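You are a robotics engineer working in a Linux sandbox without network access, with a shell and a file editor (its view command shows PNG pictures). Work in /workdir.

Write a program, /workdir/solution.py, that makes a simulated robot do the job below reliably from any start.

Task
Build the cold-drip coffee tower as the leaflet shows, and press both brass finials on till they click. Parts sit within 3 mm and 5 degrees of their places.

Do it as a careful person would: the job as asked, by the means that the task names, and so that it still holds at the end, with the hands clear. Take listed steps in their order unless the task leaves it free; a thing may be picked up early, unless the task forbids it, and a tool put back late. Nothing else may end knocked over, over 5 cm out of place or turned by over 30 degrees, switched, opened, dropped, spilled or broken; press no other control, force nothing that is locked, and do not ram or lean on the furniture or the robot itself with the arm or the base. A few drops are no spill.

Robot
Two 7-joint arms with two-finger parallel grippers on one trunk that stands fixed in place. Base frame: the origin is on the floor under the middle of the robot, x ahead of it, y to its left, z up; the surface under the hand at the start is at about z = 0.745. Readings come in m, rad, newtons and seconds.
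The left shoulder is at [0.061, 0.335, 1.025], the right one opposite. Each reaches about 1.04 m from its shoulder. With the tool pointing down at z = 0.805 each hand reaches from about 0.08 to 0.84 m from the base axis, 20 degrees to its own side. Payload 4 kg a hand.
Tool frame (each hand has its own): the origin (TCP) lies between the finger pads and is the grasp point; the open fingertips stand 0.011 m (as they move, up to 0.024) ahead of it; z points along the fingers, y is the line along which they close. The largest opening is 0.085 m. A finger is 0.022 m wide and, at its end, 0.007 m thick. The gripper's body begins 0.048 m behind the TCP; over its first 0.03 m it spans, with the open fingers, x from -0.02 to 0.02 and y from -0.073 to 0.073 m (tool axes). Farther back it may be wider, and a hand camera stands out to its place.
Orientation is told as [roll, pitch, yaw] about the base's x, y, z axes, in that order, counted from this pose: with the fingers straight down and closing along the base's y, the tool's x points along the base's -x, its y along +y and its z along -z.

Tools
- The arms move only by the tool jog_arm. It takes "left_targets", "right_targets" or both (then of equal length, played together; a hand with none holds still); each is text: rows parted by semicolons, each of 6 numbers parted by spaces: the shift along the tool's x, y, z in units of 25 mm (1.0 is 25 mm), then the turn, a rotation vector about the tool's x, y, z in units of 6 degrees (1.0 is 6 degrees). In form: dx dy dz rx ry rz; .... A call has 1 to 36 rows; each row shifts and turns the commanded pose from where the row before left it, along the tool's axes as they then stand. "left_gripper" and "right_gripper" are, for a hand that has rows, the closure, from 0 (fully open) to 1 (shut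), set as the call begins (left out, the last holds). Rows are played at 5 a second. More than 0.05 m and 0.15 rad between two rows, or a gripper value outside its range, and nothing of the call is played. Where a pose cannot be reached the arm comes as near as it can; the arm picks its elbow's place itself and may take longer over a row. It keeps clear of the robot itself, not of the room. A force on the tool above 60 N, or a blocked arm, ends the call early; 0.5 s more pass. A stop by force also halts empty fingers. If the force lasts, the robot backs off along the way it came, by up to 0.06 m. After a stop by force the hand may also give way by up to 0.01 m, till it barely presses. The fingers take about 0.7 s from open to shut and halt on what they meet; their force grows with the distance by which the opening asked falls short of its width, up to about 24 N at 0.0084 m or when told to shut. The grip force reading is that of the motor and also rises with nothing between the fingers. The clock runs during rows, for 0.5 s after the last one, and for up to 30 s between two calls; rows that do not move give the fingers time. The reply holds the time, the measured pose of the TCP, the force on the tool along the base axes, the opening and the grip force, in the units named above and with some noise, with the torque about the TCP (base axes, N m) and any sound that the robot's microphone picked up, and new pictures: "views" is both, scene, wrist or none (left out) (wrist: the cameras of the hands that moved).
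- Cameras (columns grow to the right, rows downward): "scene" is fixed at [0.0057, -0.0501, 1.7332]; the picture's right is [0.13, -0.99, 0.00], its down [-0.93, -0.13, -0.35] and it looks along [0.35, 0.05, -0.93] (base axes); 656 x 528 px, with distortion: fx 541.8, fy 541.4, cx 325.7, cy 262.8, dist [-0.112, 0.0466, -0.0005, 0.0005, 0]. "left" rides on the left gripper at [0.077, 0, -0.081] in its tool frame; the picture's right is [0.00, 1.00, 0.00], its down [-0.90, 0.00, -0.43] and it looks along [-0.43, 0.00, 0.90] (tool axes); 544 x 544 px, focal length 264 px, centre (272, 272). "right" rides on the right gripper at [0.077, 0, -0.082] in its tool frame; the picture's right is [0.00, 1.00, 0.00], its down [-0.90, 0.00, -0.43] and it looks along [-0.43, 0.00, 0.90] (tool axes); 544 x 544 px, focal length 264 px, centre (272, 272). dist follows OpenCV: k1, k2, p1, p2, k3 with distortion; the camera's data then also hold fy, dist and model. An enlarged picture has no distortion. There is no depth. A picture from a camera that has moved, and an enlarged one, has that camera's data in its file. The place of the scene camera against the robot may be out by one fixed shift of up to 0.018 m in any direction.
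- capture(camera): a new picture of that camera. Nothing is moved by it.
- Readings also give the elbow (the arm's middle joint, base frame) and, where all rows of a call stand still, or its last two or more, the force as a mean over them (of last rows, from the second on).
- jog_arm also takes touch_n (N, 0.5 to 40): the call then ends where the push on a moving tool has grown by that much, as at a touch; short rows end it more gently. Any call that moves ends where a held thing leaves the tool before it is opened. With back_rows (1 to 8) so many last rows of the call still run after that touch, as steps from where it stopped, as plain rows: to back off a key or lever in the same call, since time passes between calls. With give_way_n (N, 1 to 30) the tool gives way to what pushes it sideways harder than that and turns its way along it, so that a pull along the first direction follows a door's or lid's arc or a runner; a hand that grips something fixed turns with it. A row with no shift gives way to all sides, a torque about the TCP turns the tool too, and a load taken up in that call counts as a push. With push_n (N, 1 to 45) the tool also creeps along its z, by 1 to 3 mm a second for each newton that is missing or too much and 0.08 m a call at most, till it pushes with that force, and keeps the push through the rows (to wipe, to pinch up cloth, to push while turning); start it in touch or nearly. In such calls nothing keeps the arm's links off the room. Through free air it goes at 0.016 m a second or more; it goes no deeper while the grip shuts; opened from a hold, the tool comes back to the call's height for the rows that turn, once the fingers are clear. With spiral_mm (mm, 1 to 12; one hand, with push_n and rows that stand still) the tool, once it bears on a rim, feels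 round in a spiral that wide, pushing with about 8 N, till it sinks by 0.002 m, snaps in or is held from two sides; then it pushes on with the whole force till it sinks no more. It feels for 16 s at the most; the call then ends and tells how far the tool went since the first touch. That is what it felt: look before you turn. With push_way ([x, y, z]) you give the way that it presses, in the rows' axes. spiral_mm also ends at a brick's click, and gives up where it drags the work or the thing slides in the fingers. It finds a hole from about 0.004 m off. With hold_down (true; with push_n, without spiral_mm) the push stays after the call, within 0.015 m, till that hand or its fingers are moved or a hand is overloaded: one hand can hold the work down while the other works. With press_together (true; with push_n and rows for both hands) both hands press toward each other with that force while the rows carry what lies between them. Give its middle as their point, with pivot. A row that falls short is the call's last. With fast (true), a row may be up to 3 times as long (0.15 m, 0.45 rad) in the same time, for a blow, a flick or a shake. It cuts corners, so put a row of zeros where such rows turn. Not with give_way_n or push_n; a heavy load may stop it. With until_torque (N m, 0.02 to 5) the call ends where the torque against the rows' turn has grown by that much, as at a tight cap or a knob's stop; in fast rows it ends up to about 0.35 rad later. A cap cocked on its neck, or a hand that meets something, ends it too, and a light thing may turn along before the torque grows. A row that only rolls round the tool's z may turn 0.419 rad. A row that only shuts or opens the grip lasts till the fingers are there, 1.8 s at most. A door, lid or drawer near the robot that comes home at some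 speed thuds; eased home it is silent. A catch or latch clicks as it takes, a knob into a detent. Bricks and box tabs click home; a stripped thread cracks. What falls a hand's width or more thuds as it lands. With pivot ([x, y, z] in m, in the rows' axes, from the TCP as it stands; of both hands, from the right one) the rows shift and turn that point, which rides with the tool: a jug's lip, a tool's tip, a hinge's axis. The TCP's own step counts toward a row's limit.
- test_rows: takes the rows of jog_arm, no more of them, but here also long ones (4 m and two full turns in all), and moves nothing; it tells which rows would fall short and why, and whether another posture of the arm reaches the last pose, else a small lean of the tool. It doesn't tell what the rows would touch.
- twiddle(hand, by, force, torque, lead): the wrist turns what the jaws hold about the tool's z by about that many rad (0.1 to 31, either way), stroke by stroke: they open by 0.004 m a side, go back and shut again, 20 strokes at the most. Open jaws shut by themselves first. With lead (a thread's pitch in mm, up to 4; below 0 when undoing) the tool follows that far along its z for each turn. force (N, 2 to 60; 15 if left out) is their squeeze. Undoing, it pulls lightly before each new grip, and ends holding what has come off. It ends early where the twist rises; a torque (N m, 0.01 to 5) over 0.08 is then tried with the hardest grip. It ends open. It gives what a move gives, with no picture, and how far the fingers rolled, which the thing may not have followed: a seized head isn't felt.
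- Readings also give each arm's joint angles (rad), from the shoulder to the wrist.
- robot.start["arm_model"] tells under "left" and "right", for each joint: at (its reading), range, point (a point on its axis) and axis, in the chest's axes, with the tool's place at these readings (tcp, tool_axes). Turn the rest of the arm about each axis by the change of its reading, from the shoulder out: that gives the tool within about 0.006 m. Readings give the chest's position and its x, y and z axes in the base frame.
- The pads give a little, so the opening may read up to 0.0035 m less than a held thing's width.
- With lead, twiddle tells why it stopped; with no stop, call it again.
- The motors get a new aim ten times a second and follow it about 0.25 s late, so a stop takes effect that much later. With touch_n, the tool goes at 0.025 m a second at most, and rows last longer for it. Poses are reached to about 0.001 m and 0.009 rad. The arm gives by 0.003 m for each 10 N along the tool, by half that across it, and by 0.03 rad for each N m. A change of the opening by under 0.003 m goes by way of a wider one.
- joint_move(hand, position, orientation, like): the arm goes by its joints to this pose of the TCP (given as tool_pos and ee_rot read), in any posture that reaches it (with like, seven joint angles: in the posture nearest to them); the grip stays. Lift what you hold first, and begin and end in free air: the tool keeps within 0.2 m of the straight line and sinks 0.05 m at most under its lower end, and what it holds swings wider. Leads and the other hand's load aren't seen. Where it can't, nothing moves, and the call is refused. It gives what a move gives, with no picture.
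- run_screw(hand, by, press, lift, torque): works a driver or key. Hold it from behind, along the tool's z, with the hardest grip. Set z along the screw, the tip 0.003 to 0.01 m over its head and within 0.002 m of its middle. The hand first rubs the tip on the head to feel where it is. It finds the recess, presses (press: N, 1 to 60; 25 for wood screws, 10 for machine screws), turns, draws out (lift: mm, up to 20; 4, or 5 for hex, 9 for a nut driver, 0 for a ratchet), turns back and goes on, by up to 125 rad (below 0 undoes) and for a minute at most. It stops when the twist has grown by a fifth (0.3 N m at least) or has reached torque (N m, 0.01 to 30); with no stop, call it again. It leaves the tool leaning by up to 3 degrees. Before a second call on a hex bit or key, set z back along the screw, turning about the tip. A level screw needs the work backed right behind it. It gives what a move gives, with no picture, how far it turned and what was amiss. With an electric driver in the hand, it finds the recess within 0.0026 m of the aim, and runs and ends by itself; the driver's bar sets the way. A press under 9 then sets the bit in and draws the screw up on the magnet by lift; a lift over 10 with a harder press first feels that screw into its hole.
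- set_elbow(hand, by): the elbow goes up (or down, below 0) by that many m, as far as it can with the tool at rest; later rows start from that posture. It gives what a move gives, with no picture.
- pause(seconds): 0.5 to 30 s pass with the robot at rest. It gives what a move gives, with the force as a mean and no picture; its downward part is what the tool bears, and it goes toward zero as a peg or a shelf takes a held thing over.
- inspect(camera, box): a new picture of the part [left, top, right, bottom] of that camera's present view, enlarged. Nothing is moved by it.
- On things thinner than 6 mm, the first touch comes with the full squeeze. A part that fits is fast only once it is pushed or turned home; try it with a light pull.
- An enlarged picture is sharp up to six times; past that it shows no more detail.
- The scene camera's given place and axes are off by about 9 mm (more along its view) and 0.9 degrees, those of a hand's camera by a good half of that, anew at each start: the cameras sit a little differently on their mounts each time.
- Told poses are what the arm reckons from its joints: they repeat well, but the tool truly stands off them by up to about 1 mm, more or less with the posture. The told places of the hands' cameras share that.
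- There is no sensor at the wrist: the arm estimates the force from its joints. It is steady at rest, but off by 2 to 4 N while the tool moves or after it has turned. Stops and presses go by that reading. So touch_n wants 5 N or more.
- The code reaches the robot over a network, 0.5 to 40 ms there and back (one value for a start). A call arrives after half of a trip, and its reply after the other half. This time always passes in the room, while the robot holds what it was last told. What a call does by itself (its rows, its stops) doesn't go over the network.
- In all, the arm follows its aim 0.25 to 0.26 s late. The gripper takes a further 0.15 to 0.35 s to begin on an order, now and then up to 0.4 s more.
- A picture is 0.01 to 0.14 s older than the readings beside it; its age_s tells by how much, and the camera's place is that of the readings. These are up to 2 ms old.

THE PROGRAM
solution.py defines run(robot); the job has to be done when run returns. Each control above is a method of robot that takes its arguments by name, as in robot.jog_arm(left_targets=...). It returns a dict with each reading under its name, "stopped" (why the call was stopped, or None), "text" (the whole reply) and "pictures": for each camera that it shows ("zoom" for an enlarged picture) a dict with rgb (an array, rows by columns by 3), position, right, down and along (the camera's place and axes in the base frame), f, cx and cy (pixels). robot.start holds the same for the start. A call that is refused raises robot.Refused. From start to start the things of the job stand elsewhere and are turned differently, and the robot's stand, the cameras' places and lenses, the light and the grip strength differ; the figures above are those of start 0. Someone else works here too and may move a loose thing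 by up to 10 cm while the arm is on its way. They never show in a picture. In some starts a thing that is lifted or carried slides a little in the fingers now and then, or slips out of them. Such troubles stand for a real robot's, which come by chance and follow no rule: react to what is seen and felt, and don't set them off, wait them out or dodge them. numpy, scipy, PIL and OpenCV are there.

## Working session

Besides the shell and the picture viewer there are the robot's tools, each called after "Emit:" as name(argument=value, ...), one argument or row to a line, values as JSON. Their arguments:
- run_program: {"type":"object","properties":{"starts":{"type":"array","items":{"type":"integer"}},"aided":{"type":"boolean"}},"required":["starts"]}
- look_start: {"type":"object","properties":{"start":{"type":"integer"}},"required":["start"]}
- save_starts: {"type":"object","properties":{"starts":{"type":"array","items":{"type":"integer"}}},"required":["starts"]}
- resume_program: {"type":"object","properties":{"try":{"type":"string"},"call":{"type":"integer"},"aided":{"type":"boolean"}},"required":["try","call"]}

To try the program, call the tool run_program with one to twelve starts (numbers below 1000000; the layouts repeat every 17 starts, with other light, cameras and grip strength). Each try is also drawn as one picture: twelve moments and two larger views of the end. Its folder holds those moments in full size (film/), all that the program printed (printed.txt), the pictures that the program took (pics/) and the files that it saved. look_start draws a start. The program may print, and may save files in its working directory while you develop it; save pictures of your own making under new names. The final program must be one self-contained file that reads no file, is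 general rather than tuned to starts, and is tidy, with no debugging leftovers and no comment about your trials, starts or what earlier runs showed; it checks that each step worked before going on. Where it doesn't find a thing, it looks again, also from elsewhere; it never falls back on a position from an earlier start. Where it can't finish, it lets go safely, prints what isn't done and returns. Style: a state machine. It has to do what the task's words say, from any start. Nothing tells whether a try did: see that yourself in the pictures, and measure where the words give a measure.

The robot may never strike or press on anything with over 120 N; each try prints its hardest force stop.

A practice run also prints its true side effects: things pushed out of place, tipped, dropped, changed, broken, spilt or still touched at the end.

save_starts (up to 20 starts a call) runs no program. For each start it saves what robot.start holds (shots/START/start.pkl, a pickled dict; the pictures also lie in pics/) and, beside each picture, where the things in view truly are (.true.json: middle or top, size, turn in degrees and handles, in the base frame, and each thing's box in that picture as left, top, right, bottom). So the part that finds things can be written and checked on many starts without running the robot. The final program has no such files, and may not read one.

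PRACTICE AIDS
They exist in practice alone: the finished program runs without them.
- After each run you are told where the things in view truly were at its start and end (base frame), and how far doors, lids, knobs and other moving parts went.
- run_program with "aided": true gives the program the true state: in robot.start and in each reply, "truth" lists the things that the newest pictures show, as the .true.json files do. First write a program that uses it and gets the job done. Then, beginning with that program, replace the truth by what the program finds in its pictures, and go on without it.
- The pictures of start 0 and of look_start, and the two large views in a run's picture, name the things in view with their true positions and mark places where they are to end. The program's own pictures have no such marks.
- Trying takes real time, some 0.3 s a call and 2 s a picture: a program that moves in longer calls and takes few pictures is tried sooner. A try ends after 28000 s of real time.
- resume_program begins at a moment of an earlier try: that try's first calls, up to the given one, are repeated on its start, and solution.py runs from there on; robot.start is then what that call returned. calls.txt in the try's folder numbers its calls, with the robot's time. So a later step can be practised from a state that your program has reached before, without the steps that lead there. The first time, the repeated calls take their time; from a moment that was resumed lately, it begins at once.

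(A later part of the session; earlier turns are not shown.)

```bash
cd /workdir && cat src/j_job.py
```

```text
# ---------------------------------------------------------------- the job

# Views of the table, round by round, for the left arm (the right one's mirror them):
# the target's place from the board's middle, then heading, lean and distance.
TABLE_VIEWS = [
    [(0.02, 0.42, 0, 0, 0.46), (0.05, 0.36, 0, 40, 0.46), (0.02, 0.22, 0, 10, 0.46), (0.05, 0.10, -30, 30, 0.46)],
    [(0.25, 0.45, 0, 20, 0.42), (0.22, 0.15, -60, 30, 0.42), (-0.08, 0.48, 45, 10, 0.36), (-0.08, 0.16, -90, 10, 0.36)],
    [(0.12, 0.52, -45, 0, 0.34), (0.14, 0.28, -90, 20, 0.34), (-0.1, 0.32, -60, 0, 0.34), (0.0, 0.06, -120, 20, 0.38)]]
FOOT_VIEWS = [(-30, 40, 0.33), (-105, 30, 0.31), (-120, 0, 0.29), (30, 10, 0.29)]
# Where a part that does not go in is tried next: across and along the fingers' closing line.
FEELERS = [(0, 0), (0, 0), (0.0018, 0), (-0.0018, 0), (0, 0.0018), (0, -0.0018), (0.0035, 0), (-0.0035, 0)]
MOST_SETBACKS, MOST_ATTEMPTS = 14, 9


class Job:
    """The state machine. Each state is a method that gives the next state; a Setback leads to recover."""

    def __init__(self, robot):
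        self.robot = robot
        left, right = Arm(robot, 'left'), Arm(robot, 'right')
        self.hands = [Hand(left, right), Hand(right, left)]
        self.world = self.transfer = self.step = self.bearers = None
        self.done, self.barred, self.attempts = {}, set(), dict.fromkeys(STEPS, 0)
        self.unclicked, self.setbacks, self.verified = set(), 0, False

    def run(self):
        state = self.wake
        while state:
            try:
                state = state()
            except (Setback, self.robot.Refused) as trouble:
                print(f'Setback: {trouble}')
                self.setbacks += 1
                state = self.recover if self.setbacks <= MOST_SETBACKS else self.finish

    # ---- helpers

    def berth(self, step):
        return Berth(self.world.foot.pose @ frame((0, step.across / 1000, step.height / 1000)), step.depth / 1000)

    def source(self, thing):
        """The berth from which a loose thing is taken; in the stand and in the tower it has a way to rise."""
        depths = [step.depth / 1000 for step in STEPS if step.kind is thing.kind and
                  (np.linalg.norm(thing.pose[:3, 3] - self.berth(step).pose[:3, 3]) < step.depth / 1000 + 0.01 or
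                   (step.kind is VALVE and thing.pose[2, 2] > 0.9))]
        return Berth(thing.pose, max(depths, default=0.015))

    def fixtures(self):
        return [self.world.foot, self.world.board] + self.world.parts(built=True)

    def call_up(self, hand):
        """Clears the way for one hand by sending the other home."""
        for other in self.hands:
            if other is not hand:
                other.go_home()

    def tour(self, hand, stops, radius):
        """Views from each stop (target, heading, lean, distance) that the hand can get to."""
        self.call_up(hand)
        return [hand.shoot(ring(target[:2], radius, target[2], 0.05)[0])
                for target, heading, lean, distance in stops if hand.face(target, hand.arm.side * heading, lean, distance)]

    def table_views(self, turn_number):
        views = []
        for hand in self.hands:
            stops = [(place(self.world.board.pose, (x, hand.arm.side * y, 0.015)), *wish) for x, y, *wish in TABLE_VIEWS[turn_number]]
            views += self.tour(hand, stops, 0.29)
        return views

    def tower_views(self):
        built, views = self.world.parts(built=True), []
        top = max(thing.pose[2, 3] + thing.kind.height for thing in built)
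        target = np.array([*self.world.foot.pose[:2, 3], (top + self.world.foot.pose[2, 3]) / 2])
        for hand in self.hands:
            self.call_up(hand)
            for heading, lean in ((-25, 70), (-60, 50)):
                if hand.face(target, hand.arm.side * heading, lean, 0.4):
                    views.append(hand.shoot(np.vstack([place(thing.pose, thing.kind.skin) for thing in [self.world.foot, *built]])))
                    anchor(views[-1], self.fixtures())
        return views

    def bearers_of(self, step):
        """The foot and the parts of earlier steps that the part of this step rests on."""
        thing = Thing(step.kind, self.berth(step).pose)
        earlier = [self.world.foot] + [self.done[other] for other in STEPS[:STEPS.index(step)] if other in self.done]
        return [lower for lower in earlier if overlap(thing, lower.solids()) > -0.002]

    def unbuild(self, step, pose=None):
        """Marks a step as not done; its part counts as loose at the pose, or else as lost."""
        thing = self.done.pop(step)
        thing.built = False
        if pose is None:
            self.world.things.remove(thing)
        else:
            thing.pose = pose

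    def audit(self, views):
        """Undoes, from the top down, the steps whose parts are no longer in their places."""
        for step in reversed([step for step in STEPS if step in self.done]):
            thing = self.done[step]
            if not any(thing in self.bearers_of(other) for other in self.done):
                share, pose = misfit(self.world, thing, views)
                if share > 1:
                    print(f'The {thing.kind.name} is not in its place.')
                    self.unbuild(step, pose if share < np.inf else None)

    def missing(self):
        kinds = [step.kind for step in STEPS]
        for thing in self.world.things[3:]:
            kinds.remove(thing.kind)
        return kinds

    def take_stock(self, views):
        """Checks the loose parts against the views and looks for those that are not accounted for."""
        world = self.world
        for thing in world.parts(built=False):
            if not stays(world, thing, views):
                world.things.remove(thing)
        for kind, at in STOCK:
            thing = Thing(kind, world.board.pose @ frame(at))
            if kind in self.missing() and all(np.linalg.norm(thing.middle() - other.middle()) > 0.02 for other in world.things):
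                if pinpoint(world, thing, best_views(thing.middle(), views, 5)).merit > 0.05:
                    world.things.append(thing)
        if self.missing():
            found = search(world, self.missing(), views, place(world.board.pose, grid((-0.18, 0.46), (-0.63, 0.63), TILE)))
            world.things += found
            for thing in found:
                polish(world, thing, views)
                pinpoint(world, thing, best_views(thing.middle(), views, 5))

    # ---- states

    def wake(self):
        """Brings both arms to the home posture, over everything on the table."""
        for hand in self.hands:
            arm = hand.arm
            arm.move([shifted(arm.aim, UP * max(0.0, 1.12 - arm.aim[2, 3]))], rest=0)
            arm.unwind()
            arm.move([shifted(arm.home, 0.04 * min(self.setbacks, 3) * np.array([(-1) ** self.setbacks, -arm.side, 1]))])
        return self.orient

    def orient(self):
        """Finds the foot, the board and the leaflet, and learns how the cameras sit on their mounts."""
        for hand in self.hands:
            hand.study_fingers()
        first = [hand.shoot() for hand in self.hands]
        world = find_fixtures(first)
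        views, feet = [], []
        for hand in self.hands:
            hand.world = world
        for hand, view in zip(self.hands, first):
            stops = [(place(world.board.pose, (x, hand.arm.side * y, 0.015)), *wish) for x, y, *wish in TABLE_VIEWS[0]]
            own = [view] + self.tour(hand, stops, 0.29)
            calibrate(hand.lens, own, world)
            refit(world.leaflet, first + views + own, (), (0.03, 0.03, 0.001), (0.001, 0.001, 0.2), (0.02, 0.012, 0.008, 0.005, 0.003))
            close = self.tour(hand, [(world.foot.middle(), *wish) for wish in FOOT_VIEWS], 0.15)
            foot, support = calibrate(hand.lens, own + close, world)
            if support < 0.4 or len(close) < 2:
                raise Setback(f'the {hand.arm.name} camera does not show the foot clearly')
            views += own
            feet.append(foot)
        world.foot.pose = between(*feet, [0.5])[0]
        world.board.pose = frame((*world.board.pose[:2, 3], world.foot.pose[2, 3] - 0.012), world.foot.pose[:3, :3])
        refit(world.board, views, world.foot.opaque(), (0.01, 0.01, 0.0002), (1e-4, 1e-4, 0.03), (0.008, 0.005, 0.003, 0.002, 0.001))
        self.world = world
        return functools.partial(self.survey, views)

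    def survey(self, views=()):
        """Accounts for every part; while one is missing it looks again from other places."""
        for number in range(len(TABLE_VIEWS)):
            fresh = self.table_views(number) if number or not views else views
            for view in fresh:
                anchor(view, self.fixtures(), self.world.opaque(self.fixtures()))
            views = [*views, *fresh] if number else fresh
            self.take_stock(views)
            if not self.missing():
                return self.plan
        print('Not found: ' + ', '.join(kind.name for kind in self.missing()))
        return self.plan

    def plan(self):
        """Picks the next step of the leaflet, and a part, a hand and a grasp for it."""
        self.step = next((step for step in STEPS if step not in self.done), None)
        if self.step is None:
            return self.verify
        self.attempts[self.step] += 1
        things = [thing for thing in self.world.parts(built=False) if thing.kind is self.step.kind]
        if not things or self.attempts[self.step] > MOST_ATTEMPTS:
            return self.finish
        goal = self.berth(self.step)
        things.sort(key=lambda thing: np.linalg.norm(thing.pose[:3, 3] - goal.pose[:3, 3]))
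        if np.linalg.norm(things[0].pose[:3, 3] - goal.pose[:3, 3]) < 0.05:
            things = things[:1]
        self.transfer = cheapest_transfer(((Site(hand, thing, self.source(thing)), Site(hand, thing, goal))
                                           for thing in things for hand in self.hands), barred=self.barred)
        self.bearers = self.bearers_of(self.step)
        for thing in things:
            if self.transfer is None:
                self.transfer, self.bearers = detour(self.hands, thing, self.source(thing), goal, self.barred), []
        if self.transfer is None:
            self.barred.clear()
            raise Setback(f'no grasp reaches the {self.step.kind.name}')
        return self.overlook

    def overlook(self):
        """Looks at the part and its neighbours from above before the hand goes down among them."""
        world, transfer = self.world, self.transfer
        hand, thing, ahead = transfer.hand, transfer.thing, transfer.take[:3, 2] + 0.01 * transfer.take[:3, 0]
        self.call_up(hand)
        hand.arm.grip(WIDEST, 1)
        if not hand.face(thing.middle(), np.degrees(np.arctan2(ahead[1], ahead[0])), 20, 0.26, thing):
            return functools.partial(self.approach, [])
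        wide = hand.shoot(ring(thing.middle()[:2], 0.24, thing.middle()[2], 0.05)[0])
        anchor(wide, self.fixtures(), world.opaque(self.fixtures()))
        for other in world.parts(built=False):
            if other is not thing and np.linalg.norm(other.middle() - thing.middle()) < 0.3 and not stays(world, other, [wide]):
                if not stays(world, other, [hand.shoot(cube(other.middle(), other.kind.extent + 0.01))]):
                    raise Setback(f'the {other.kind.name} is no longer where it was')
        close = hand.shoot(cube(thing.middle(), thing.kind.extent + 0.012))
        close.drift = wide.drift
        return functools.partial(self.approach, [close]) if self.confirm([close]) else self.plan

    def confirm(self, views):
        """Finds the part in the views; True if the planned grasp still suits it."""
        transfer = self.transfer
        thing = transfer.thing
        if identify(self.world, thing, views) < -0.03:
            self.world.things.remove(thing)
            raise Setback(f'the {thing.kind.name} is no longer where it was')
        pinpoint(self.world, thing, views[-1:])
        thing.pose = aligned(thing.kind, thing.pose, transfer.source.pose)
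        shift, angle = offset(thing.kind, thing.pose, transfer.source.pose)
        return max(np.linalg.norm(shift[:2]) / 0.005, abs(shift[2]) / 0.002, angle / (6 * DEG)) < max(1, self.attempts[self.step] / 3)

    def approach(self, views):
        """Brings the open hand just short of the part and looks once more."""
        transfer = self.transfer
        hand, thing = transfer.hand, transfer.thing
        hand.arm.grip(gape(thing.kind), 1)
        lifted = shifted(transfer.take, UP * (transfer.source.depth + HOVER))
        if not hand.travel(standoff(transfer.take), [transfer.take, lifted]):
            self.barred.add((hand, thing, transfer.grasp.attitude))
            return self.plan
        view, seen = hand.shoot(cube(thing.middle(), thing.kind.extent + 0.012)), Thing(thing.kind, thing.pose)
        refit(seen, [view], self.world.opaque([thing]), (0.003, 0.003, 0.0005), 1e-3, (0.003, 0.002, 0.001, 0.0006))
        view.drift = frame((thing.middle() - seen.middle()) * bool(views))
        if not self.confirm([*views, view]):
            return self.plan
        return functools.partial(self.take, inverse(view.drift) @ thing.pose)

    def take(self, pose):
        """Grips the part, which stands at this pose for the arm, and lifts it free."""
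        transfer = self.transfer
        hand, thing, arm = transfer.hand, transfer.thing, transfer.hand.arm
        take = pose @ inverse(transfer.source.pose) @ transfer.take
        arrived = arm.move([standoff(take), take], step=0.012, touch_n=12) and arm.grip(0, 5)
        if not arrived or not hand.holds(thing.kind):
            self.barred.add((hand, thing, transfer.grasp.attitude))
            arm.grip(gape(thing.kind))
            arm.move([standoff(arm.aim)], step=0.012)
            raise Setback(f'the fingers did not close on the {thing.kind.name}')
        hand.load, hand.hold = thing, inverse(arm.pose) @ pose
        hand.hold[1, 3] -= place(hand.hold, UP * WAISTS[thing.kind].best / 1000)[1]
        transfer.source, transfer.take = Berth(thing.pose, transfer.source.depth), take
        if not arm.move([shifted(take, UP * (transfer.source.depth + HOVER))], step=0.012) or not hand.holds(thing.kind):
            raise Setback(f'the {thing.kind.name} slipped out of the fingers')
        return self.carry

    def carry(self):
        """Carries the part to a place over its berth; if there is no way, it is put back."""
        transfer = self.transfer
        hand = transfer.hand
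        if not hand.travel(shifted(transfer.leave, UP * (transfer.goal.depth + HOVER)), [transfer.leave]):
            if transfer.goal is transfer.source:
                raise Setback(f'no way leads on with the {transfer.thing.kind.name}')
            return self.put_back
        return self.seat

    def put_back(self):
        transfer = self.transfer
        self.barred.add((transfer.hand, transfer.thing, transfer.grasp.attitude))
        transfer.goal, transfer.leave, self.bearers = transfer.source, transfer.take, []
        return self.carry

    def seat(self):
        """Lowers the part into its berth by sight and touch; where it catches, it is lifted and tried a little aside."""
        transfer = self.transfer
        hand, arm, goal, kind = transfer.hand, transfer.hand.arm, transfer.goal, transfer.thing.kind
        turned = angle_between(transfer.source.pose[:3, 2], UP) > 0.1 or angle_between(goal.pose[:3, 2], UP) > 0.1
        ready, clicks = UP * (goal.depth + 0.004), arm.clicks
        for number, (across, along) in enumerate(FEELERS):
            self.expect_load()
            seated = hand.gauge(goal, self.bearers, 0.005 if turned and not number else 0.002)
            arm.move([shifted(seated, ready)], step=0.008, swing=0.04, touch_n=8)
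            self.expect_load()
            lag = arm.aim[:3, 3] - arm.pose[:3, 3]
            seated = hand.gauge(goal, self.bearers, 0.0005)
            closing = unit(seated[:3, 1] * (1, 1, 0))
            aim = shifted(seated, lag + along * closing + across * np.cross(closing, UP))
            arm.move([shifted(aim, ready)], rest=1)
            arm.move([shifted(aim, -UP * 0.02)], step=0.002 if kind is VALVE else 0.001, rest=0, touch_n=6)
            self.expect_load()
            left = arm.pose[2, 3] - seated[2, 3]
            if left < min(0.008, goal.depth / 2) + 0.0004 * number or not self.bearers:
                return functools.partial(self.press, clicks) if kind is FINIAL and self.bearers else self.release
            arm.move([shifted(arm.aim, UP * max(0.01, goal.depth + HOVER - left))], step=0.004)
        return self.put_back

    def expect_load(self):
        hand, kind = self.transfer.hand, self.transfer.thing.kind
        if not hand.holds(kind):
            raise Setback(f'the {kind.name} slipped out of the fingers')

    def press(self, clicks):
        """Presses the finial on until it clicks."""
        arm = self.transfer.hand.arm
        for force in (12, 16, 20):
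            if arm.clicks == clicks:
                arm.play([arm.aim] * 6, push_n=force, push_way=(-arm.aim[2, :3]).tolist())
        if arm.clicks == clicks:
            self.unclicked.add(self.step)
        else:
            self.unclicked.discard(self.step)
        arm.play([arm.aim] * 2)
        return self.release

    def release(self):
        """Opens the fingers and draws the hand back."""
        transfer = self.transfer
        hand, thing = transfer.hand, transfer.thing
        hand.arm.grip(gape(thing.kind))
        hand.load, thing.pose = None, transfer.goal.pose
        hand.arm.move([standoff(hand.arm.aim)], step=0.012)
        if not self.bearers:
            return self.plan
        thing.built, self.done[self.step] = True, thing
        return self.check

    def check(self):
        """Looks whether the part that was just left sits in its place; in doubt, also from the sides."""
        world, hand, thing = self.world, self.transfer.hand, self.transfer.thing
        view = hand.shoot(cube(thing.middle(), thing.kind.extent + 0.03))
        anchor(view, [other for other in self.fixtures() if other is not thing], thing.opaque())
        if misfit(world, thing, [view])[0] > 1:
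            self.audit(self.tower_views())
        elif self.step in self.unclicked:
            self.unbuild(self.step, thing.pose)
        return self.survey if self.missing() else self.plan

    def verify(self):
        """Looks the finished tower over from both sides."""
        self.audit(self.tower_views())
        self.verified = len(self.done) == len(STEPS)
        return self.finish if self.verified else self.survey

    def recover(self):
        """Empties the hands, takes them out of the way and finds out how things stand now."""
        if self.world is None:
            return self.wake
        for hand in self.hands:
            if hand.load is not None and hand.holds(hand.load.kind) and self.transfer.goal is not self.transfer.source:
                return self.put_back
            self.empty(hand)
        for hand in self.hands:
            hand.go_home()
        if self.done:
            self.audit(self.tower_views())
        return self.survey

    def empty(self, hand):
        """Opens the hand; a part that it still holds is first lowered until it rests."""
        thing, arm = hand.load, hand.arm
        if thing is not None:
            if arm.opening > 0.003:
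                arm.move([shifted(arm.aim, UP * (TABLE_HEIGHT - arm.aim[2, 3]))], step=0.003, touch_n=6)
            arm.grip(gape(thing.kind))
            arm.move([shifted(arm.aim, UP * 0.03 - 0.03 * arm.aim[:3, 2])], step=0.01, touch_n=12)
            self.world.things.remove(thing)
            hand.load = None

    def finish(self):
        """Lets go, takes the hands clear and tells how the job stands."""
        for hand in self.hands if self.world else ():
            try:
                self.empty(hand)
                hand.go_home()
            except (Setback, self.robot.Refused) as trouble:
                print(f'The {hand.arm.name} hand did not get home: {trouble}')
        undone = [step.kind.name for step in STEPS if step not in self.done]
        if undone:
            print('Not done: ' + ', '.join(undone))
        else:
            print('The tower is built and both finials clicked.' if self.verified else 'The tower is built, but not checked.')
        return None


def run(robot):
    Job(robot).run()
```

Emit:
run_program(
  starts=[64,50,26,24],
  aided=true,
)

```text
start 64: the program ran to its end; ended at 1560 s after 886 calls; force stops 0; side effects: none; picture: runs/017_start64/film.png
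truly, at the start (base frame, m): carafe middle [0.319, 0.202, 0.807], turned -99.0 degrees; long dark pillar middle [0.49, 0.145, 0.832], turned -90.0 degrees; short pale pillar middle [0.49, -0.235, 0.82], turned -90.0 degrees; tower shelf middle [0.285, 0.05, 0.774], turned -90.0 degrees; long dark pillar middle [0.49, 0.085, 0.832], turned -90.0 degrees; short pale pillar middle [0.49, -0.295, 0.82], turned -90.0 degrees; tower shelf middle [0.285, -0.2, 0.774], turned -90.0 degrees; short brew cylinder middle [0.364, 0.301, 0.782], turned -176.0 degrees; drip spreader middle [0.434, 0.075, 0.77], turned -169.0 degrees; tall water tank middle [0.384, -0.3, 0.816], turned -113.0 degrees; tank lid middle [0.395, -0.439, 0.762], turned 44.0 degrees; drip valve rod middle [0.285, -0.365, 0.816], turned -90.0 degrees; brass finial middle [0.571, -0.147, 0.757], turned -65.0 degrees; brass finial middle [0.552, -0.34, 0.757], turned -98.0 degrees; slate foot middle [0.445, -0.075, 0.775], turned -90.0 degrees; drip tower leaflet middle [0.699, 0.09, 0.878], turned -83.0 degrees
truly, at the end (base frame, m): carafe middle [0.446, -0.074, 0.827], turned -39.0 degrees; long dark pillar middle [0.445, -0.149, 0.852], turned -107.0 degrees; short pale pillar middle [0.445, 0.0, 0.975], turned 120.0 degrees; tower shelf middle [0.456, -0.075, 0.907], turned -98.0 degrees; long dark pillar middle [0.467, 0.0, 0.852], turned 112.0 degrees; short pale pillar middle [0.445, -0.15, 0.975], turned 81.0 degrees; tower shelf middle [0.445, -0.075, 1.017], turned -90.0 degrees; short brew cylinder middle [0.457, -0.075, 0.925], turned -19.0 degrees; drip spreader middle [0.456, -0.075, 0.968], turned -54.0 degrees; tall water tank middle [0.446, -0.075, 1.057], turned -113.0 degrees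; tank lid middle [0.446, -0.076, 1.119], turned -164.0 degrees; drip valve rod middle [0.446, -0.076, 1.09], turned -131.0 degrees; brass finial middle [0.445, -0.15, 1.035], turned -101.0 degrees; brass finial middle [0.445, 0.0, 1.035], turned 67.0 degrees
313 Setback: the right arm was stopped on its way: stopped in row 6 (right hand): the held thing left the tool; the commanded pose is now the measured one
1363 The drip spreader is not in its place.
1363 The short brew cylinder is not in its place.
1528 Not found: short brew cylinder, drip spreader
1560 Not done: short brew cylinder, drip spreader

start 50: the program ran to its end; ended at 1564 s after 930 calls; force stops 0; side effects: none; picture: runs/017_start50/film.png
truly, at the start (base frame, m): carafe middle [0.28, 0.324, 0.807], turned -154.0 degrees; long dark pillar middle [0.49, 0.245, 0.832], turned -90.0 degrees; short pale pillar middle [0.49, -0.135, 0.82], turned -90.0 degrees; tower shelf middle [0.285, 0.15, 0.774], turned -90.0 degrees; long dark pillar middle [0.49, 0.185, 0.832], turned -90.0 degrees; short pale pillar middle [0.49, -0.195, 0.82], turned -90.0 degrees; tower shelf middle [0.285, -0.1, 0.774], turned -90.0 degrees; short brew cylinder middle [0.423, 0.44, 0.77], turned -1.0 degrees; drip spreader middle [0.503, 0.363, 0.77], turned 102.0 degrees; tall water tank middle [0.38, -0.453, 0.775], turned 5.0 degrees; tank lid middle [0.306, -0.344, 0.761], turned -56.0 degrees; drip valve rod middle [0.285, -0.265, 0.816], turned -90.0 degrees; brass finial middle [0.213, -0.208, 0.756], turned -95.0 degrees; brass finial middle [0.353, -0.091, 0.769], turned 174.0 degrees; drip tower leaflet middle [0.689, 0.242, 0.878], turned -95.0 degrees; slate foot middle [0.445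, 0.025, 0.775], turned -90.0 degrees
truly, at the end (base frame, m): carafe middle [0.446, 0.025, 0.827], turned -20.0 degrees; long dark pillar middle [0.445, -0.05, 0.852], turned 0.0 degrees; short pale pillar middle [0.446, -0.05, 0.975], turned -105.0 degrees; tower shelf middle [0.446, 0.025, 0.907], turned -90.0 degrees; long dark pillar middle [0.445, 0.1, 0.852], turned 90.0 degrees; short pale pillar middle [0.445, 0.1, 0.975], turned -105.0 degrees; tower shelf middle [0.446, 0.026, 1.017], turned -90.0 degrees; short brew cylinder middle [0.446, 0.025, 0.925], turned 176.0 degrees; drip spreader middle [0.446, 0.025, 0.968], turned 99.0 degrees; tall water tank middle [0.446, 0.025, 1.057], turned 175.0 degrees; tank lid middle [0.446, 0.026, 1.119], turned 139.0 degrees; drip valve rod middle [0.446, 0.026, 1.09], turned -147.0 degrees; brass finial middle [0.446, -0.05, 1.035], turned -158.0 degrees; brass finial middle [0.445, 0.1, 1.035], turned 83.0 degrees; drip tower leaflet middle [0.689, 0.242, 0.878], turned -95.0 degrees
435 Setback: it found no way there; nothing moved
485 Setback: the left arm was stopped on its way: stopped in row 6 (left hand): the held thing left the tool; the commanded pose is now the measured one
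854 Setback: it found no way there; nothing moved
898 Setback: no grasp reaches the brass finial
993 Setback: no grasp reaches the brass finial
1215 Setback: it found no way there; nothing moved
1218 Setback: it found no way there; nothing moved
1564 The tower is built and both finials clicked.

start 26: the program ran to its end; ended at 1126 s after 650 calls; force stops 0; side effects: none; picture: runs/017_start26/film.png
truly, at the start (base frame, m): carafe middle [0.437, 0.078, 0.807], turned 8.0 degrees; long dark pillar middle [0.54, 0.145, 0.832], turned -90.0 degrees; short pale pillar middle [0.54, -0.235, 0.82], turned -90.0 degrees; tower shelf middle [0.335, 0.05, 0.774], turned -90.0 degrees; long dark pillar middle [0.54, 0.085, 0.832], turned -90.0 degrees; short pale pillar middle [0.54, -0.295, 0.82], turned -90.0 degrees; tower shelf middle [0.335, -0.2, 0.774], turned -90.0 degrees; short brew cylinder middle [0.522, 0.291, 0.782], turned -108.0 degrees; drip spreader middle [0.335, 0.231, 0.77], turned 77.0 degrees; tall water tank middle [0.677, -0.439, 0.774], turned 67.0 degrees; tank lid middle [0.468, -0.411, 0.766], turned 77.0 degrees; drip valve rod middle [0.335, -0.365, 0.816], turned -90.0 degrees; brass finial middle [0.266, -0.26, 0.756], turned 92.0 degrees; brass finial middle [0.457, -0.216, 0.769], turned 73.0 degrees; beige parts board middle [0.435, -0.075, 0.8], turned -90.0 degrees; slate foot middle [0.495, -0.075, 0.775], turned -90.0 degrees
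truly, at the end (base frame, m): carafe middle [0.496, -0.075, 0.827], turned 139.0 degrees; long dark pillar middle [0.495, -0.15, 0.852], turned -45.0 degrees; short pale pillar middle [0.495, -0.15, 0.975], turned -104.0 degrees; tower shelf middle [0.495, -0.075, 0.907], turned 90.0 degrees; long dark pillar middle [0.495, 0.0, 0.852], turned 135.0 degrees; short pale pillar middle [0.495, 0.0, 0.975], turned 180.0 degrees; tower shelf middle [0.496, -0.075, 1.017], turned 90.0 degrees; short brew cylinder middle [0.496, -0.076, 0.925], turned -124.0 degrees; drip spreader middle [0.496, -0.076, 0.968], turned 137.0 degrees; tall water tank middle [0.677, -0.439, 0.774], turned 67.0 degrees; tank lid middle [0.468, -0.411, 0.766], turned 77.0 degrees; drip valve rod middle [0.335, -0.365, 0.816], turned -90.0 degrees; brass finial middle [0.266, -0.26, 0.756], turned 92.0 degrees; brass finial middle [0.495, 0.0, 1.035], turned 73.0 degrees
815 Setback: no grasp reaches the brass finial
900 Setback: no grasp reaches the brass finial
954 The drip spreader is not in its place.
1095 Not found: drip spreader
1126 Not done: drip spreader, brass finial, tall water tank, tank lid, drip valve rod

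start 24: the program ran to its end; ended at 950 s after 517 calls; force stops 0; side effects: none; picture: runs/017_start24/film.png
truly, at the start (base frame, m): carafe middle [0.472, 0.263, 0.807], turned 38.0 degrees; long dark pillar middle [0.49, 0.145, 0.832], turned -90.0 degrees; short pale pillar middle [0.49, -0.235, 0.82], turned -90.0 degrees; tower shelf middle [0.285, 0.05, 0.774], turned -90.0 degrees; long dark pillar middle [0.49, 0.085, 0.832], turned -90.0 degrees; short pale pillar middle [0.49, -0.295, 0.82], turned -90.0 degrees; tower shelf middle [0.285, -0.2, 0.774], turned -90.0 degrees; short brew cylinder middle [0.316, 0.269, 0.794], turned 59.0 degrees; drip spreader middle [0.409, 0.14, 0.77], turned -112.0 degrees; tall water tank middle [0.575, -0.367, 0.804], turned 146.0 degrees; tank lid middle [0.401, -0.457, 0.754], turned -19.0 degrees; drip valve rod middle [0.285, -0.365, 0.816], turned -90.0 degrees; brass finial middle [0.369, -0.339, 0.769], turned 46.0 degrees; brass finial middle [0.3, -0.469, 0.757], turned 154.0 degrees; slate foot middle [0.445, -0.075, 0.775], turned -90.0 degrees; drip tower leaflet middle [0.694, 0.179, 0.878], turned -102.0 degrees
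truly, at the end (base frame, m): carafe middle [0.445, -0.074, 0.827], turned 144.0 degrees; long dark pillar middle [0.445, -0.15, 0.852], turned -105.0 degrees; short pale pillar middle [0.445, -0.15, 0.975], turned -62.0 degrees; tower shelf middle [0.445, -0.075, 0.907], turned -90.0 degrees; long dark pillar middle [0.445, 0.0, 0.852], turned 121.0 degrees; short pale pillar middle [0.445, 0.0, 0.975], turned -90.0 degrees; tower shelf middle [0.445, -0.075, 1.017], turned -90.0 degrees; short brew cylinder middle [0.446, -0.076, 0.925], turned 89.0 degrees; drip spreader middle [0.446, -0.075, 0.968], turned -122.0 degrees; tall water tank middle [0.446, -0.074, 1.057], turned -153.0 degrees; tank lid middle [0.446, -0.075, 1.119], turned -60.0 degrees; drip valve rod middle [0.446, -0.076, 1.09], turned -135.0 degrees; brass finial middle [0.445, 0.0, 1.035], turned -89.0 degrees; brass finial middle [0.445, -0.15, 1.035], turned 97.0 degrees; drip tower leaflet middle [0.694, 0.179, 0.878], turned -102.0 degrees
950 The tower is built and both finials clicked.
```

```bash
cd /workdir && exp/brief.sh 017_start64 | cut -c1-220 | head -150
```

```text
== 017_start64
 102 SURVEY call 83
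 102 search cpu 28 10 ['carafe', 'short brew cylinder', 'drip spreader', 'brass finial', 'brass finial', 'tall water tank', 'tank lid'] [('carafe', [0.318, 0.202, 0.81], 0), ('short brew cylinder', [0.364, 0.302, 0.783],
 102 PLAN 0 carafe [0.318,0.202,0.808] right (45.0,T) c4.7 75/45 135/44 #83
 165 PLAN 1 dark pillar [0.492,0.084,0.833] right (52.5,T) c3.0 104/52 -44/52 #108
 208 PLAN 2 dark pillar [0.49,0.147,0.833] right (37.5,T) c3.6 105/37 90/37 #134
 238 escape right
 276 down [-0.1 -0.2 13. ] F [ 0.8 -1. -0.9] open 23.8
 290 PLAN 3 shelf [0.284,0.05,0.774] right (15.0,T) c2.1 90/15 90/14 #167
 313 STOP jog_arm stopped in row 6 (right hand): the held thing left the tool; the commanded pose is now the measured one
 313 >>> Setback: the right arm was stopped on its way: stopped in row 6 (right hand): the held thing left the tool; the commanded pose is now the measured one
 313 RECOVER call 182
 341 SURVEY call 208
 377 PLAN 3 shelf [0.283,0.044,0.774] right (15.0,T) c2.1 89/15 90/14 #244
 415 PLAN 4 brew cylinder [0.364,0.302,0.782] left (15.0,T) c3.7 104/15 -89/15 #267
 471 PLAN 5 spreader [0.434,0.075,0.77] right (22.5,T) c7.0 -14/22 105/22 #301
 538 PLAN 6 pale pillar [0.49,-0.295,0.82] right (45.0,T) c3.7 105/44 -29/45 #336
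 568 weak brass finial [73] 0.44 0.70 0.77
 613 move stopped stopped in row 2 (right hand): the force on the tool changed by as much as was asked; the commanded [0.6 0. 1.4]
 618 down [-4.5 3. 11.5] F [-1. 1.4 -1.7] open 23.1
 626 down [-0.9 0.4 18.1] F [-0.7 -1. 1.7] open 23.1
 634 down [-1.3 1.4 17.6] F [-0.2 0.4 1.1] open 23.1
 641 down [ 1.7 0.3 18.8] F [ 0.5 -0.3 0.3] open 23.1
 648 down [-0.7 -1.3 18.5] F [-0.3 0.4 1.1] open 23.1
 656 down [ 0.5 1.9 18.3] F [-0.1 0.7 0.5] open 23.1
 664 down [-3.1 2.4 16.8] F [-0.2 0.1 1.7] open 23.1
 671 down [ 3.1 -1.5 18.8] F [-0.1 -0.3 0.6] open 23.1
 673 PUT_BACK call 413
 690 gauge #92 slid [ 0.7 -3.2 0.2] 1.5 deg drift [-0. -0.1 -0.2] to go [ -1.8 1.8 -38.6] err [-0.1 3.4 6.1] tilt 1/19
 697 down [-0.7 3.1 9.3] F [-0.6 0.6 0. ] open 23.1
 701 PLAN 6 pale pillar [0.49,-0.295,0.82] right (37.5,T) c3.8 104/37 -14/37 #431
 729 weak brass finial [94] 0.44 0.72 0.77
 729 confirm False [ 12.9 -29.6 -43. ] err [ 0. -0.6 1.2] tilt 102/101
 729 PLAN 6 pale pillar [0.49,-0.235,0.82] right (45.0,T) c3.6 120/45 -29/45 #436
 751 weak brass finial [96] 0.37 0.76 0.77
 788 misfit short pale pillar [101] 0.82 [-1.1 0.3 2.5] 0.2 err [-0.2 0. 0.6] tilt 0/0
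 788 PLAN 7 pale pillar [0.503,-0.325,0.777] right (60.0,T) c6.2 121/43 90/59 #463
 804 weak brass finial [102] 0.44 0.79 0.77
 804 confirm False [0.4 1.1 2.7] err [0. 0.3 3.9] tilt 103/101
 804 PLAN 7 pale pillar [0.503,-0.324,0.78] right (60.0,T) c5.6 121/43 90/59 #472
 811 weak brass finial [104] 0.43 0.80 0.77
 859 PLAN 8 shelf [0.283,-0.201,0.774] left (15.0,T) c3.6 -89/15 -89/15 #505
 892 gauge #113 slid [-0.4 -0.3 -3.8] 0.2 deg drift [-0.6 0.5 0.3] to go [ 0.7 1. -45.5] err [-0.2 -0.4 2.8] tilt 0/1
 903 down [-0.1 1. 2.3] F [-0.5 -1.1 -1.3] open 56.1
 906 PLAN 9 finial [0.573,-0.141,0.758] right (30.0,T) c4.4 104/30 105/29 #536
 934 confirm False [-1.8 -7. 0. ] err [ 0.2 -0.6 0.7] tilt 180/180
 934 PLAN 9 finial [0.552,-0.342,0.758] right (0.0,T) c5.1 -2/0 165/0 #548
 995 PLAN 10 finial [0.571,-0.147,0.758] right (135.0,T) c10.5 101/44 -120/45 bearers 0 #572
 1070 gauge #127 slid [-0.1 -1.9 0.7] 3.2 deg drift [-0. 0. 0.] to go [ -2.5 -0.3 -30.1] err [ 1.1 0. -1.8] tilt 87/90
 1080 PLAN 10 finial [0.605,-0.535,0.756] right (90.0,F) c10.4 60/0 90/89 #604
 1145 PLAN 11 tank [0.384,-0.301,0.817] right (22.5,T) c4.9 104/22 105/22 #639
 1203 PLAN 12 lid [0.395,-0.441,0.758] right (7.5,T) c5.6 90/13 60/7 #669
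 1216 confirm False [0.4 1.7 4.2] err [ 0.4 -0.5 0.3] tilt 19/19
 1216 PLAN 12 lid [0.395,-0.44,0.762] right (7.5,T) c5.6 90/11 60/7 #674
 1273 PLAN 13 valve rod [0.284,-0.365,0.816] right (45.0,F) c6.7 135/45 90/44 #706
 1363 misfit drip spreader [155, 156, 157, 158] inf [ 2.7 0.7 12.9] 0.4 err [-11.1 0. 0.6] tilt 0/0
 1363 >>> The drip spreader is not in its place.
 1363 misfit short brew cylinder [155, 156, 157, 158] inf [ 2.2 -1.6 2.1] 5.6 err [-12.1 0. 0.6] tilt 0/0
 1363 >>> The short brew cylinder is not in its place.
 1363 SURVEY call 763
 1401 search cpu 11 8 ['short brew cylinder', 'drip spreader'] [('drip spreader', [0.193, 0.344, 0.759], 137)]
 1401 weak drip spreader [159] 0.40 0.94 1.00
 1463 weak drip spreader [169, 159] 0.28 0.96 1.00
 1463 search cpu 20 16 ['short brew cylinder', 'drip spreader'] [('drip spreader', [0.187, 0.324, 0.757], 126)]
 1528 weak drip spreader [169, 177, 175, 159] 0.28 0.97 0.96
 1528 search cpu 23 24 ['short brew cylinder', 'drip spreader'] []
 1528 >>> Not found: short brew cylinder, drip spreader
 1528 PLAN 4 valve rod [0.445,-0.075,1.091] right (45.0,F) c6.7 135/44 90/44 #881
 1560 >>> Not done: short brew cylinder, drip spreader
 1560 END calls 886 shots 183 cpu 480
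```

View /workdir/runs/017_start64/film.png

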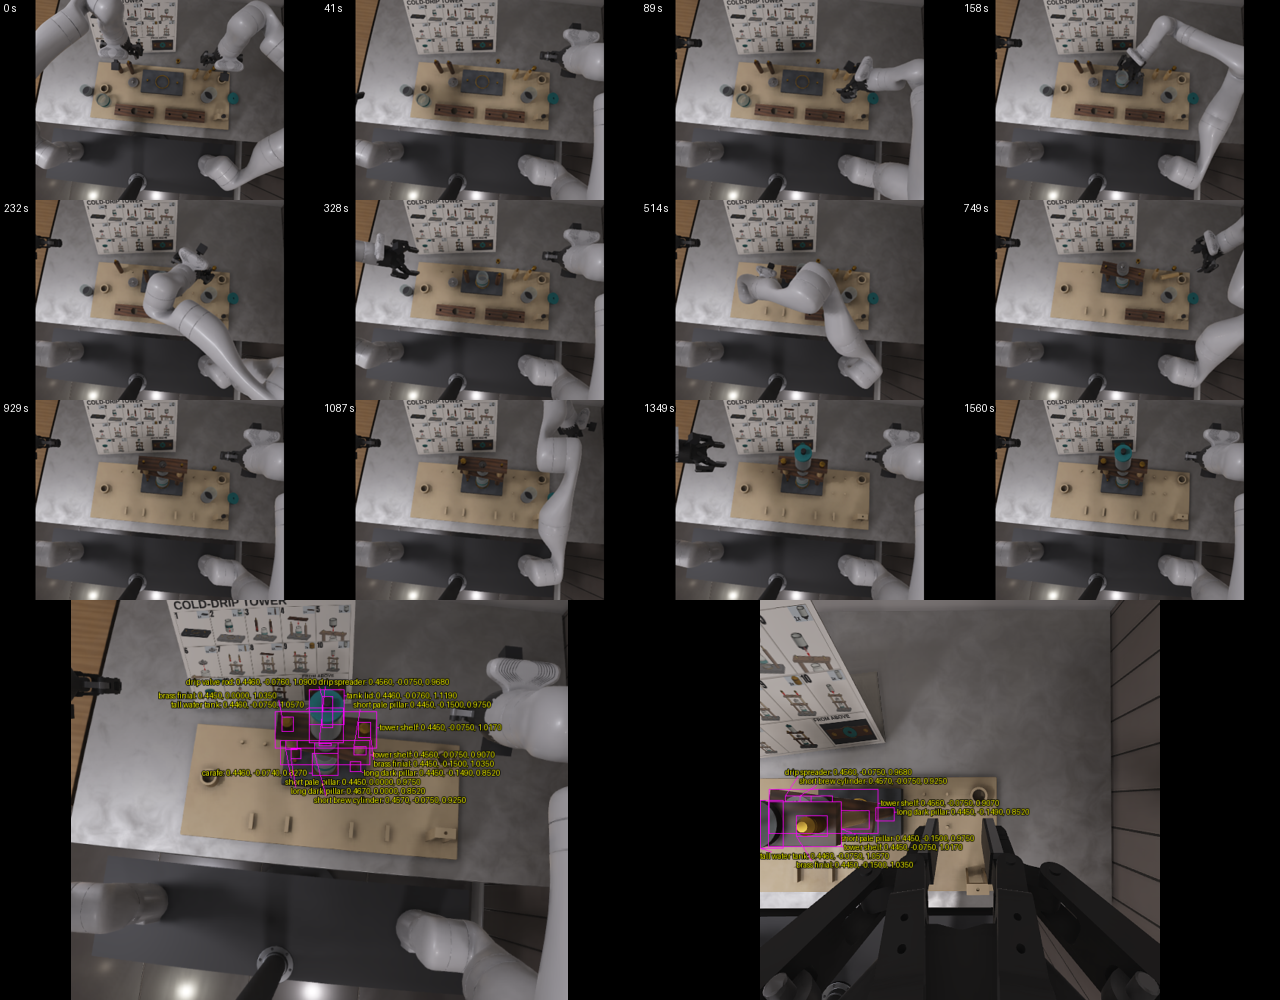

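```bash
cd /workdir && cat exp/brief.sh; cat exp/hooks.py; awk '$1>=200 && $1<=420' runs/017_start64/log.txt | cut -c1-240
```

```text
#!/bin/bash
# brief log: leaves out the lines that are unremarkable
python3 - "$@" <<'P'
import sys,re,glob
import numpy as np
for a in sys.argv[1:]:
  for f in sorted(glob.glob('/workdir/runs/%s*/log.txt'%a)):
    print('==',f.split('/')[-2])
    for l in open(f):
        l=l.rstrip(); w=l.split()
        if len(w)<2: continue
        nums=lambda key:np.array(re.search(key+r' \[([^\]]*)\]',l).group(1).split(),float)
        if w[1]=='identify' and float(w[3])>0.1: continue
        if w[1]=='confirm' and w[2]=='True': continue
        if w[1]=='calibrate' and float(w[2])>0.55: continue
        if w[1]=='gauge' and np.abs(nums('slid')).max()<2.5 and float(re.search(r'([\d.]+) deg',l).group(1))<2: continue
        if w[1]=='down' and np.abs(nums('down')).max()<2.2 and 'NO TOUCH' not in l: continue
        if w[1]=='misfit' and float(re.search(r'\] ([\d.]+|inf) \[',l).group(1))<0.7: continue
        if w[1] in('WAKE','ORIENT','PRESS','VERIFY','FINISH') or 'heard: snap' in l: continue
        if w[1]=='PLAN': l=re.sub(r' bearers [1-9]','',l).replace('cost ','c').replace('call ','#'); l=re.sub(r'(long|short|tall water|tower|brass|drip|tank(?= lid)) ','',l); l=re.sub(r' cpu \d+','',l).replace(', ',',').replace('True','T').replace('False','F')
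        if w[1]=='search': l=l[:400]
        print(re.sub(' +',' ',l))
P


# ======== dev hooks
import pickle, time, traceback, builtins
_log = open('log.txt', 'w', buffering=1)
_S = dict(t=0.0, truth={}, shots=[], job=None, n=0)
np.set_printoptions(precision=1, suppress=True, linewidth=200)
KINDS = {k.name: k for k in (FOOT, BOARD, LEAFLET, CARAFE, DARK_PILLAR, PALE_PILLAR, SHELF, BREWER, SPREADER, FINIAL, TANK, LID, VALVE)}
def L(*a): builtins.print('%5.0f' % _S['t'], *a, file=_log)
def print(*a): builtins.print('%.0f' % _S['t'], *a); L('>>>', *a)
class _Proxy:
    def __init__(s, r): s._r = r; s.start = r.start; s.Refused = r.Refused
    def __getattr__(s, n):
        f = getattr(s._r, n)
        def g(**k):
            r = f(**k); _S['t'] = r.get('time_s', _S['t']); _S['n'] += 1; _S['last'] = r
            if n == 'inspect': _S['truth'] = r.get('truth') or []
            if r.get('stopped') and 'as much as was asked' not in str(r['stopped']): L('   STOP', n, r['stopped'][:150])
            for l in r['text'].split('\n'):
                if l.startswith('heard'): L('   ', l)
            return r
        return g
def _terr(kind, pose):
    c = [t for t in _S['truth'] if t['name'] == kind.name]
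    if not c: return ''
    m = place(pose, kind.middle); t = min(c, key=lambda t: np.linalg.norm(t['centre'] - m))
    return 'err %s tilt %.0f/%.0f' % ((m - t['centre']) * 1000, np.degrees(np.arccos(np.clip(pose[2, 2], -1, 1))), t['tilt'])
def _wrap(cls, name, after):
    f = getattr(cls, name) if cls else globals()[name]
    @functools.wraps(f)
    def g(*a, **k):
        t0 = time.process_time(); r = f(*a, **k); after(r, time.process_time() - t0, *a, **k); return r
    setattr(cls, name, g) if cls else globals().__setitem__(name, g)
def _state(name):
    f = getattr(Job, name)
    def g(self, *a):
        _S['job'] = self; _S['state'] = name
        if name not in ('overlook', 'approach', 'take', 'carry', 'seat', 'release', 'check', 'plan'): L(name.upper(), 'call', _S['n'])
        return f(self, *a)
    setattr(Job, name, g)
for _n in 'wake orient survey plan overlook approach take carry put_back seat press release check verify recover finish'.split(): _state(_n)
def _shot(view, dt, hand, points=None):
    p = dict(_S['last']['pictures']['zoom']); p['rgb'] = cv2.imencode('.png', p['rgb'])[1]
    w = hand.world
    view.number = len(_S['shots'])
    _S['shots'].append(dict(pic=p, hand=hand.arm.name, tool=hand.arm.pose, joints=hand.arm.joints, opening=hand.arm.opening, state=_S['state'], t=_S['t'], truth=_S['truth'],
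        seat=hand.lens.seat, tint=hand.lens.tint, hold=hand.hold, load=w.things.index(hand.load) if hand.load else None,
        things=[(t.kind.name, t.pose, t.built) for t in w.things] if w else None,
        target=w.things.index(_S['job'].transfer.thing) if w and _S['job'].transfer and _S['job'].transfer.thing in w.things else None,
        goal=(_S['job'].transfer.goal.pose, _S['job'].transfer.goal.depth) if _S['job'].transfer else None))
_wrap(Hand, 'shoot', _shot)
def _desc(t): return '%d/%d' % (np.degrees(np.arctan2(t[1, 2] + 1e-3 * t[1, 0], t[0, 2] + 1e-3 * t[0, 0])), np.degrees(np.arccos(np.clip(-t[2, 2], -1, 1))))
def _plan(r, dt, job):
    t = job.transfer
    if t and job.step: L('PLAN', STEPS.index(job.step), t.thing.kind.name, t.thing.middle().round(3).tolist(), t.hand.arm.name, t.grasp.attitude, 'cost %.1f' % t.cost, _desc(t.take), _desc(t.leave), 'bearers', len(job.bearers), 'cpu %.0f' % dt, 'call', _S['n'])
_wrap(Job, 'plan', _plan)
_wrap(None, 'calibrate', lambda r, dt, *a: L('  calibrate %.2f' % r[1], r[0][:3, 3] * 1000))
_wrap(None, 'identify', lambda r, dt, w, t, v: L('  identify #%d %.2f' % (v[-1].number, r), 'tilt %.0f' % np.degrees(np.arccos(np.clip(t.pose[2, 2], -1, 1)))))
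_wrap(Job, 'confirm', lambda r, dt, j, v: L('  confirm', r, offset(j.transfer.thing.kind, j.transfer.thing.pose, j.transfer.source.pose)[0] * 1000, _terr(j.transfer.thing.kind, j.transfer.thing.pose)))
def _pin(r, dt, w, t, v):
    if _S['state'] in ('overlook', 'survey') and r.exposure > 0.45 and r.merit < 0.05: L('    weak', t.kind.name, [x.number for x in v], '%.2f %.2f %.2f' % (r.edges, r.colours, r.exposure))
_wrap(None, 'pinpoint', _pin)
_wrap(None, 'misfit', lambda r, dt, w, t, v: L('  misfit', t.kind.name, [x.number for x in v], '%.2f' % r[0], offset(t.kind, r[1], t.pose)[0] * 1000, '%.1f' % np.degrees(offset(t.kind, r[1], t.pose)[1]), _terr(t.kind, t.pose)))
_wrap(None, 'search', lambda r, dt, w, k, v, t: L('  search cpu %.0f' % dt, len(v), [x.name for x in k], [(x.kind.name, x.middle().round(3).tolist(), round(np.degrees(np.arccos(np.clip(x.pose[2, 2], -1, 1))))) for x in r]))
_wrap(Hand, 'face', lambda r, dt, h, *a: r or L('  no viewpoint', h.arm.name, a[:4]))
_wrap(Pilot, 'escape', lambda r, dt, h: L('  escape', h.arm.name))
_g = Hand.gauge
def _gauge(h, berth, *a):
    before = h.arm.pose @ h.hold; r = _g(h, berth, *a); s, ang = offset(h.load.kind, h.load.pose, before)
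    L('  gauge #%d slid' % (len(_S['shots']) - 1), s * 1000, '%.1f deg' % np.degrees(ang), 'drift', (place(berth.pose, h.load.kind.middle) - place(r @ inverse(h.arm.pose) @ h.load.pose, h.load.kind.middle)) * 1000, 'to go', (r[:3, 3] - h.arm.pose[:3, 3]) * 1000, _terr(h.load.kind, h.load.pose))
    _S['seated'] = r; return r
Hand.gauge = _gauge
_m = Arm.move
def _move(a, w, **k):
    r = _m(a, w, **k)
    if k.get('touch_n') == 6 and 'seated' in _S: L('  down', (a.pose[:3, 3] - _S['seated'][:3, 3]) * 1000, 'F', a.force, 'open %.1f' % (a.opening * 1000), '' if not r else 'NO TOUCH')
    elif not r: L('  move stopped', a.stopped[:100], a.force)
    return r
Arm.move = _move
def run(robot):
    try: Job(_Proxy(robot)).run()
    except Exception: L(traceback.format_exc()); raise
    finally:
        pickle.dump(_S['shots'], open('shots.pkl', 'wb')); L('END calls', _S['n'], 'shots', len(_S['shots']), 'cpu %.0f' % time.process_time())
  204   down [-0.1  0.3  0.5] F [0.5 0.2 0.5] open 23.8 
  208   misfit long dark pillar [31] 0.39 [-0.6  0.8  1.2] 0.3 err [-0.2  0.   1.1] tilt 0/0
  208 PLAN 2 long dark pillar [0.49, 0.147, 0.833] right (37.5, True) cost 3.6 105/37 90/37 bearers 1 cpu 5 call 134
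  238   escape right
  254   identify #33 0.42 tilt 0
  254   confirm True [ 0.4 -0.9  0.1] err [0.2 0.7 0.7] tilt 0/0
  258   identify #34 0.39 tilt 0
  258   confirm True [ 0.4 -0.9  0.1] err [0.2 0.6 0.7] tilt 0/0
  270   gauge #35 slid [-0.2 -0.5  0.3] 0.2 deg drift [ 0.   0.1 -0.2] to go [  0.2   0.3 -41.1] err [-0.2 -1.3  0.4] tilt 0/0
  272   gauge #36 slid [-0.2 -0.   0.3] 0.0 deg drift [ 0.2 -0.  -0.2] to go [  0.2  -0.  -20. ] err [-0.4 -0.8  0.2] tilt 0/0
  276   down [-0.1 -0.2 13. ] F [ 0.8 -1.  -0.9] open 23.8 
  279   gauge #37 slid [-0.   0.1  0.2] 0.2 deg drift [ 0.3 -0.  -0.2] to go [ -0.4  -0.2 -41.5] err [-0.9 -0.9  0.8] tilt 0/0
  281   gauge #38 slid [0.1 0.2 0.2] 0.0 deg drift [ 0.2 -0.3 -0.3] to go [ -0.2  -0.5 -19.6] err [-1.1 -1.4  1. ] tilt 0/0
  287   down [-0.1 -0.5  0.2] F [-0.9 -3.1  0.8] open 23.8 
  290   misfit long dark pillar [39] 0.22 [-0.5 -0.7  0.3] 0.3 err [-0.1  0.   1.1] tilt 0/0
  290 PLAN 3 tower shelf [0.284, 0.05, 0.774] right (15.0, True) cost 2.1 90/15 90/14 bearers 2 cpu 3 call 167
  299   identify #41 0.30 tilt 0
  299   confirm True [0.3 0.1 0. ] err [-0.7  0.1  0.2] tilt 0/0
  303   identify #42 0.30 tilt 0
  303   confirm True [0.2 0.1 0.1] err [-0.8  0.1  0.3] tilt 0/0
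  313    STOP jog_arm stopped in row 6 (right hand): the held thing left the tool; the commanded pose is now the measured one
  313 >>> Setback: the right arm was stopped on its way: stopped in row 6 (right hand): the held thing left the tool; the commanded pose is now the measured one
  313 RECOVER call 182
  341   misfit long dark pillar [43, 44, 45, 46] 0.10 [-0.2 -0.4 -0. ] 0.3 err [-0.1  0.   1.1] tilt 0/0
  341   misfit long dark pillar [43, 44, 45, 46] 0.05 [ 0. -0.  0.] 0.2 err [-0.2  0.   1.1] tilt 0/0
  341   misfit carafe [43, 44, 45, 46] 0.18 [0.5 0.2 0.6] 0.2 err [-1.1 -1.   1.1] tilt 0/0
  341 SURVEY call 208
  377 PLAN 3 tower shelf [0.283, 0.044, 0.774] right (15.0, True) cost 2.1 89/15 90/14 bearers 2 cpu 1 call 244
  386   identify #56 0.29 tilt 0
  386   confirm True [-0.  -0.3 -0. ] err [-1.  -0.5  0.2] tilt 0/0
  389   identify #57 0.29 tilt 0
  389   confirm True [-0.1 -0.3  0.1] err [-1.1 -0.6  0.3] tilt 0/0
  400   gauge #58 slid [-0.3 -0.1  0.5] 0.2 deg drift [-0.3  0.3  0.4] to go [ -0.2   0.7 -52.3] err [-0.6 -0.9  1.4] tilt 0/0
  402   gauge #59 slid [0.  0.  0.1] 0.1 deg drift [-0.2  0.3  0.4] to go [ -0.7  -0.4 -31.2] err [-0.2 -0.9  1.4] tilt 0/0
  411   down [0.4 0.8 1.5] F [ 0.3  0.3 -0.4] open 56.1 
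  415   misfit tower shelf [60] 0.23 [ 0.2  0.9 -0.3] 0.2 err [-1.1 -1.   0.6] tilt 0/0
  415 PLAN 4 short brew cylinder [0.364, 0.302, 0.782] left (15.0, True) cost 3.7 104/15 -89/15 bearers 1 cpu 3 call 267
```

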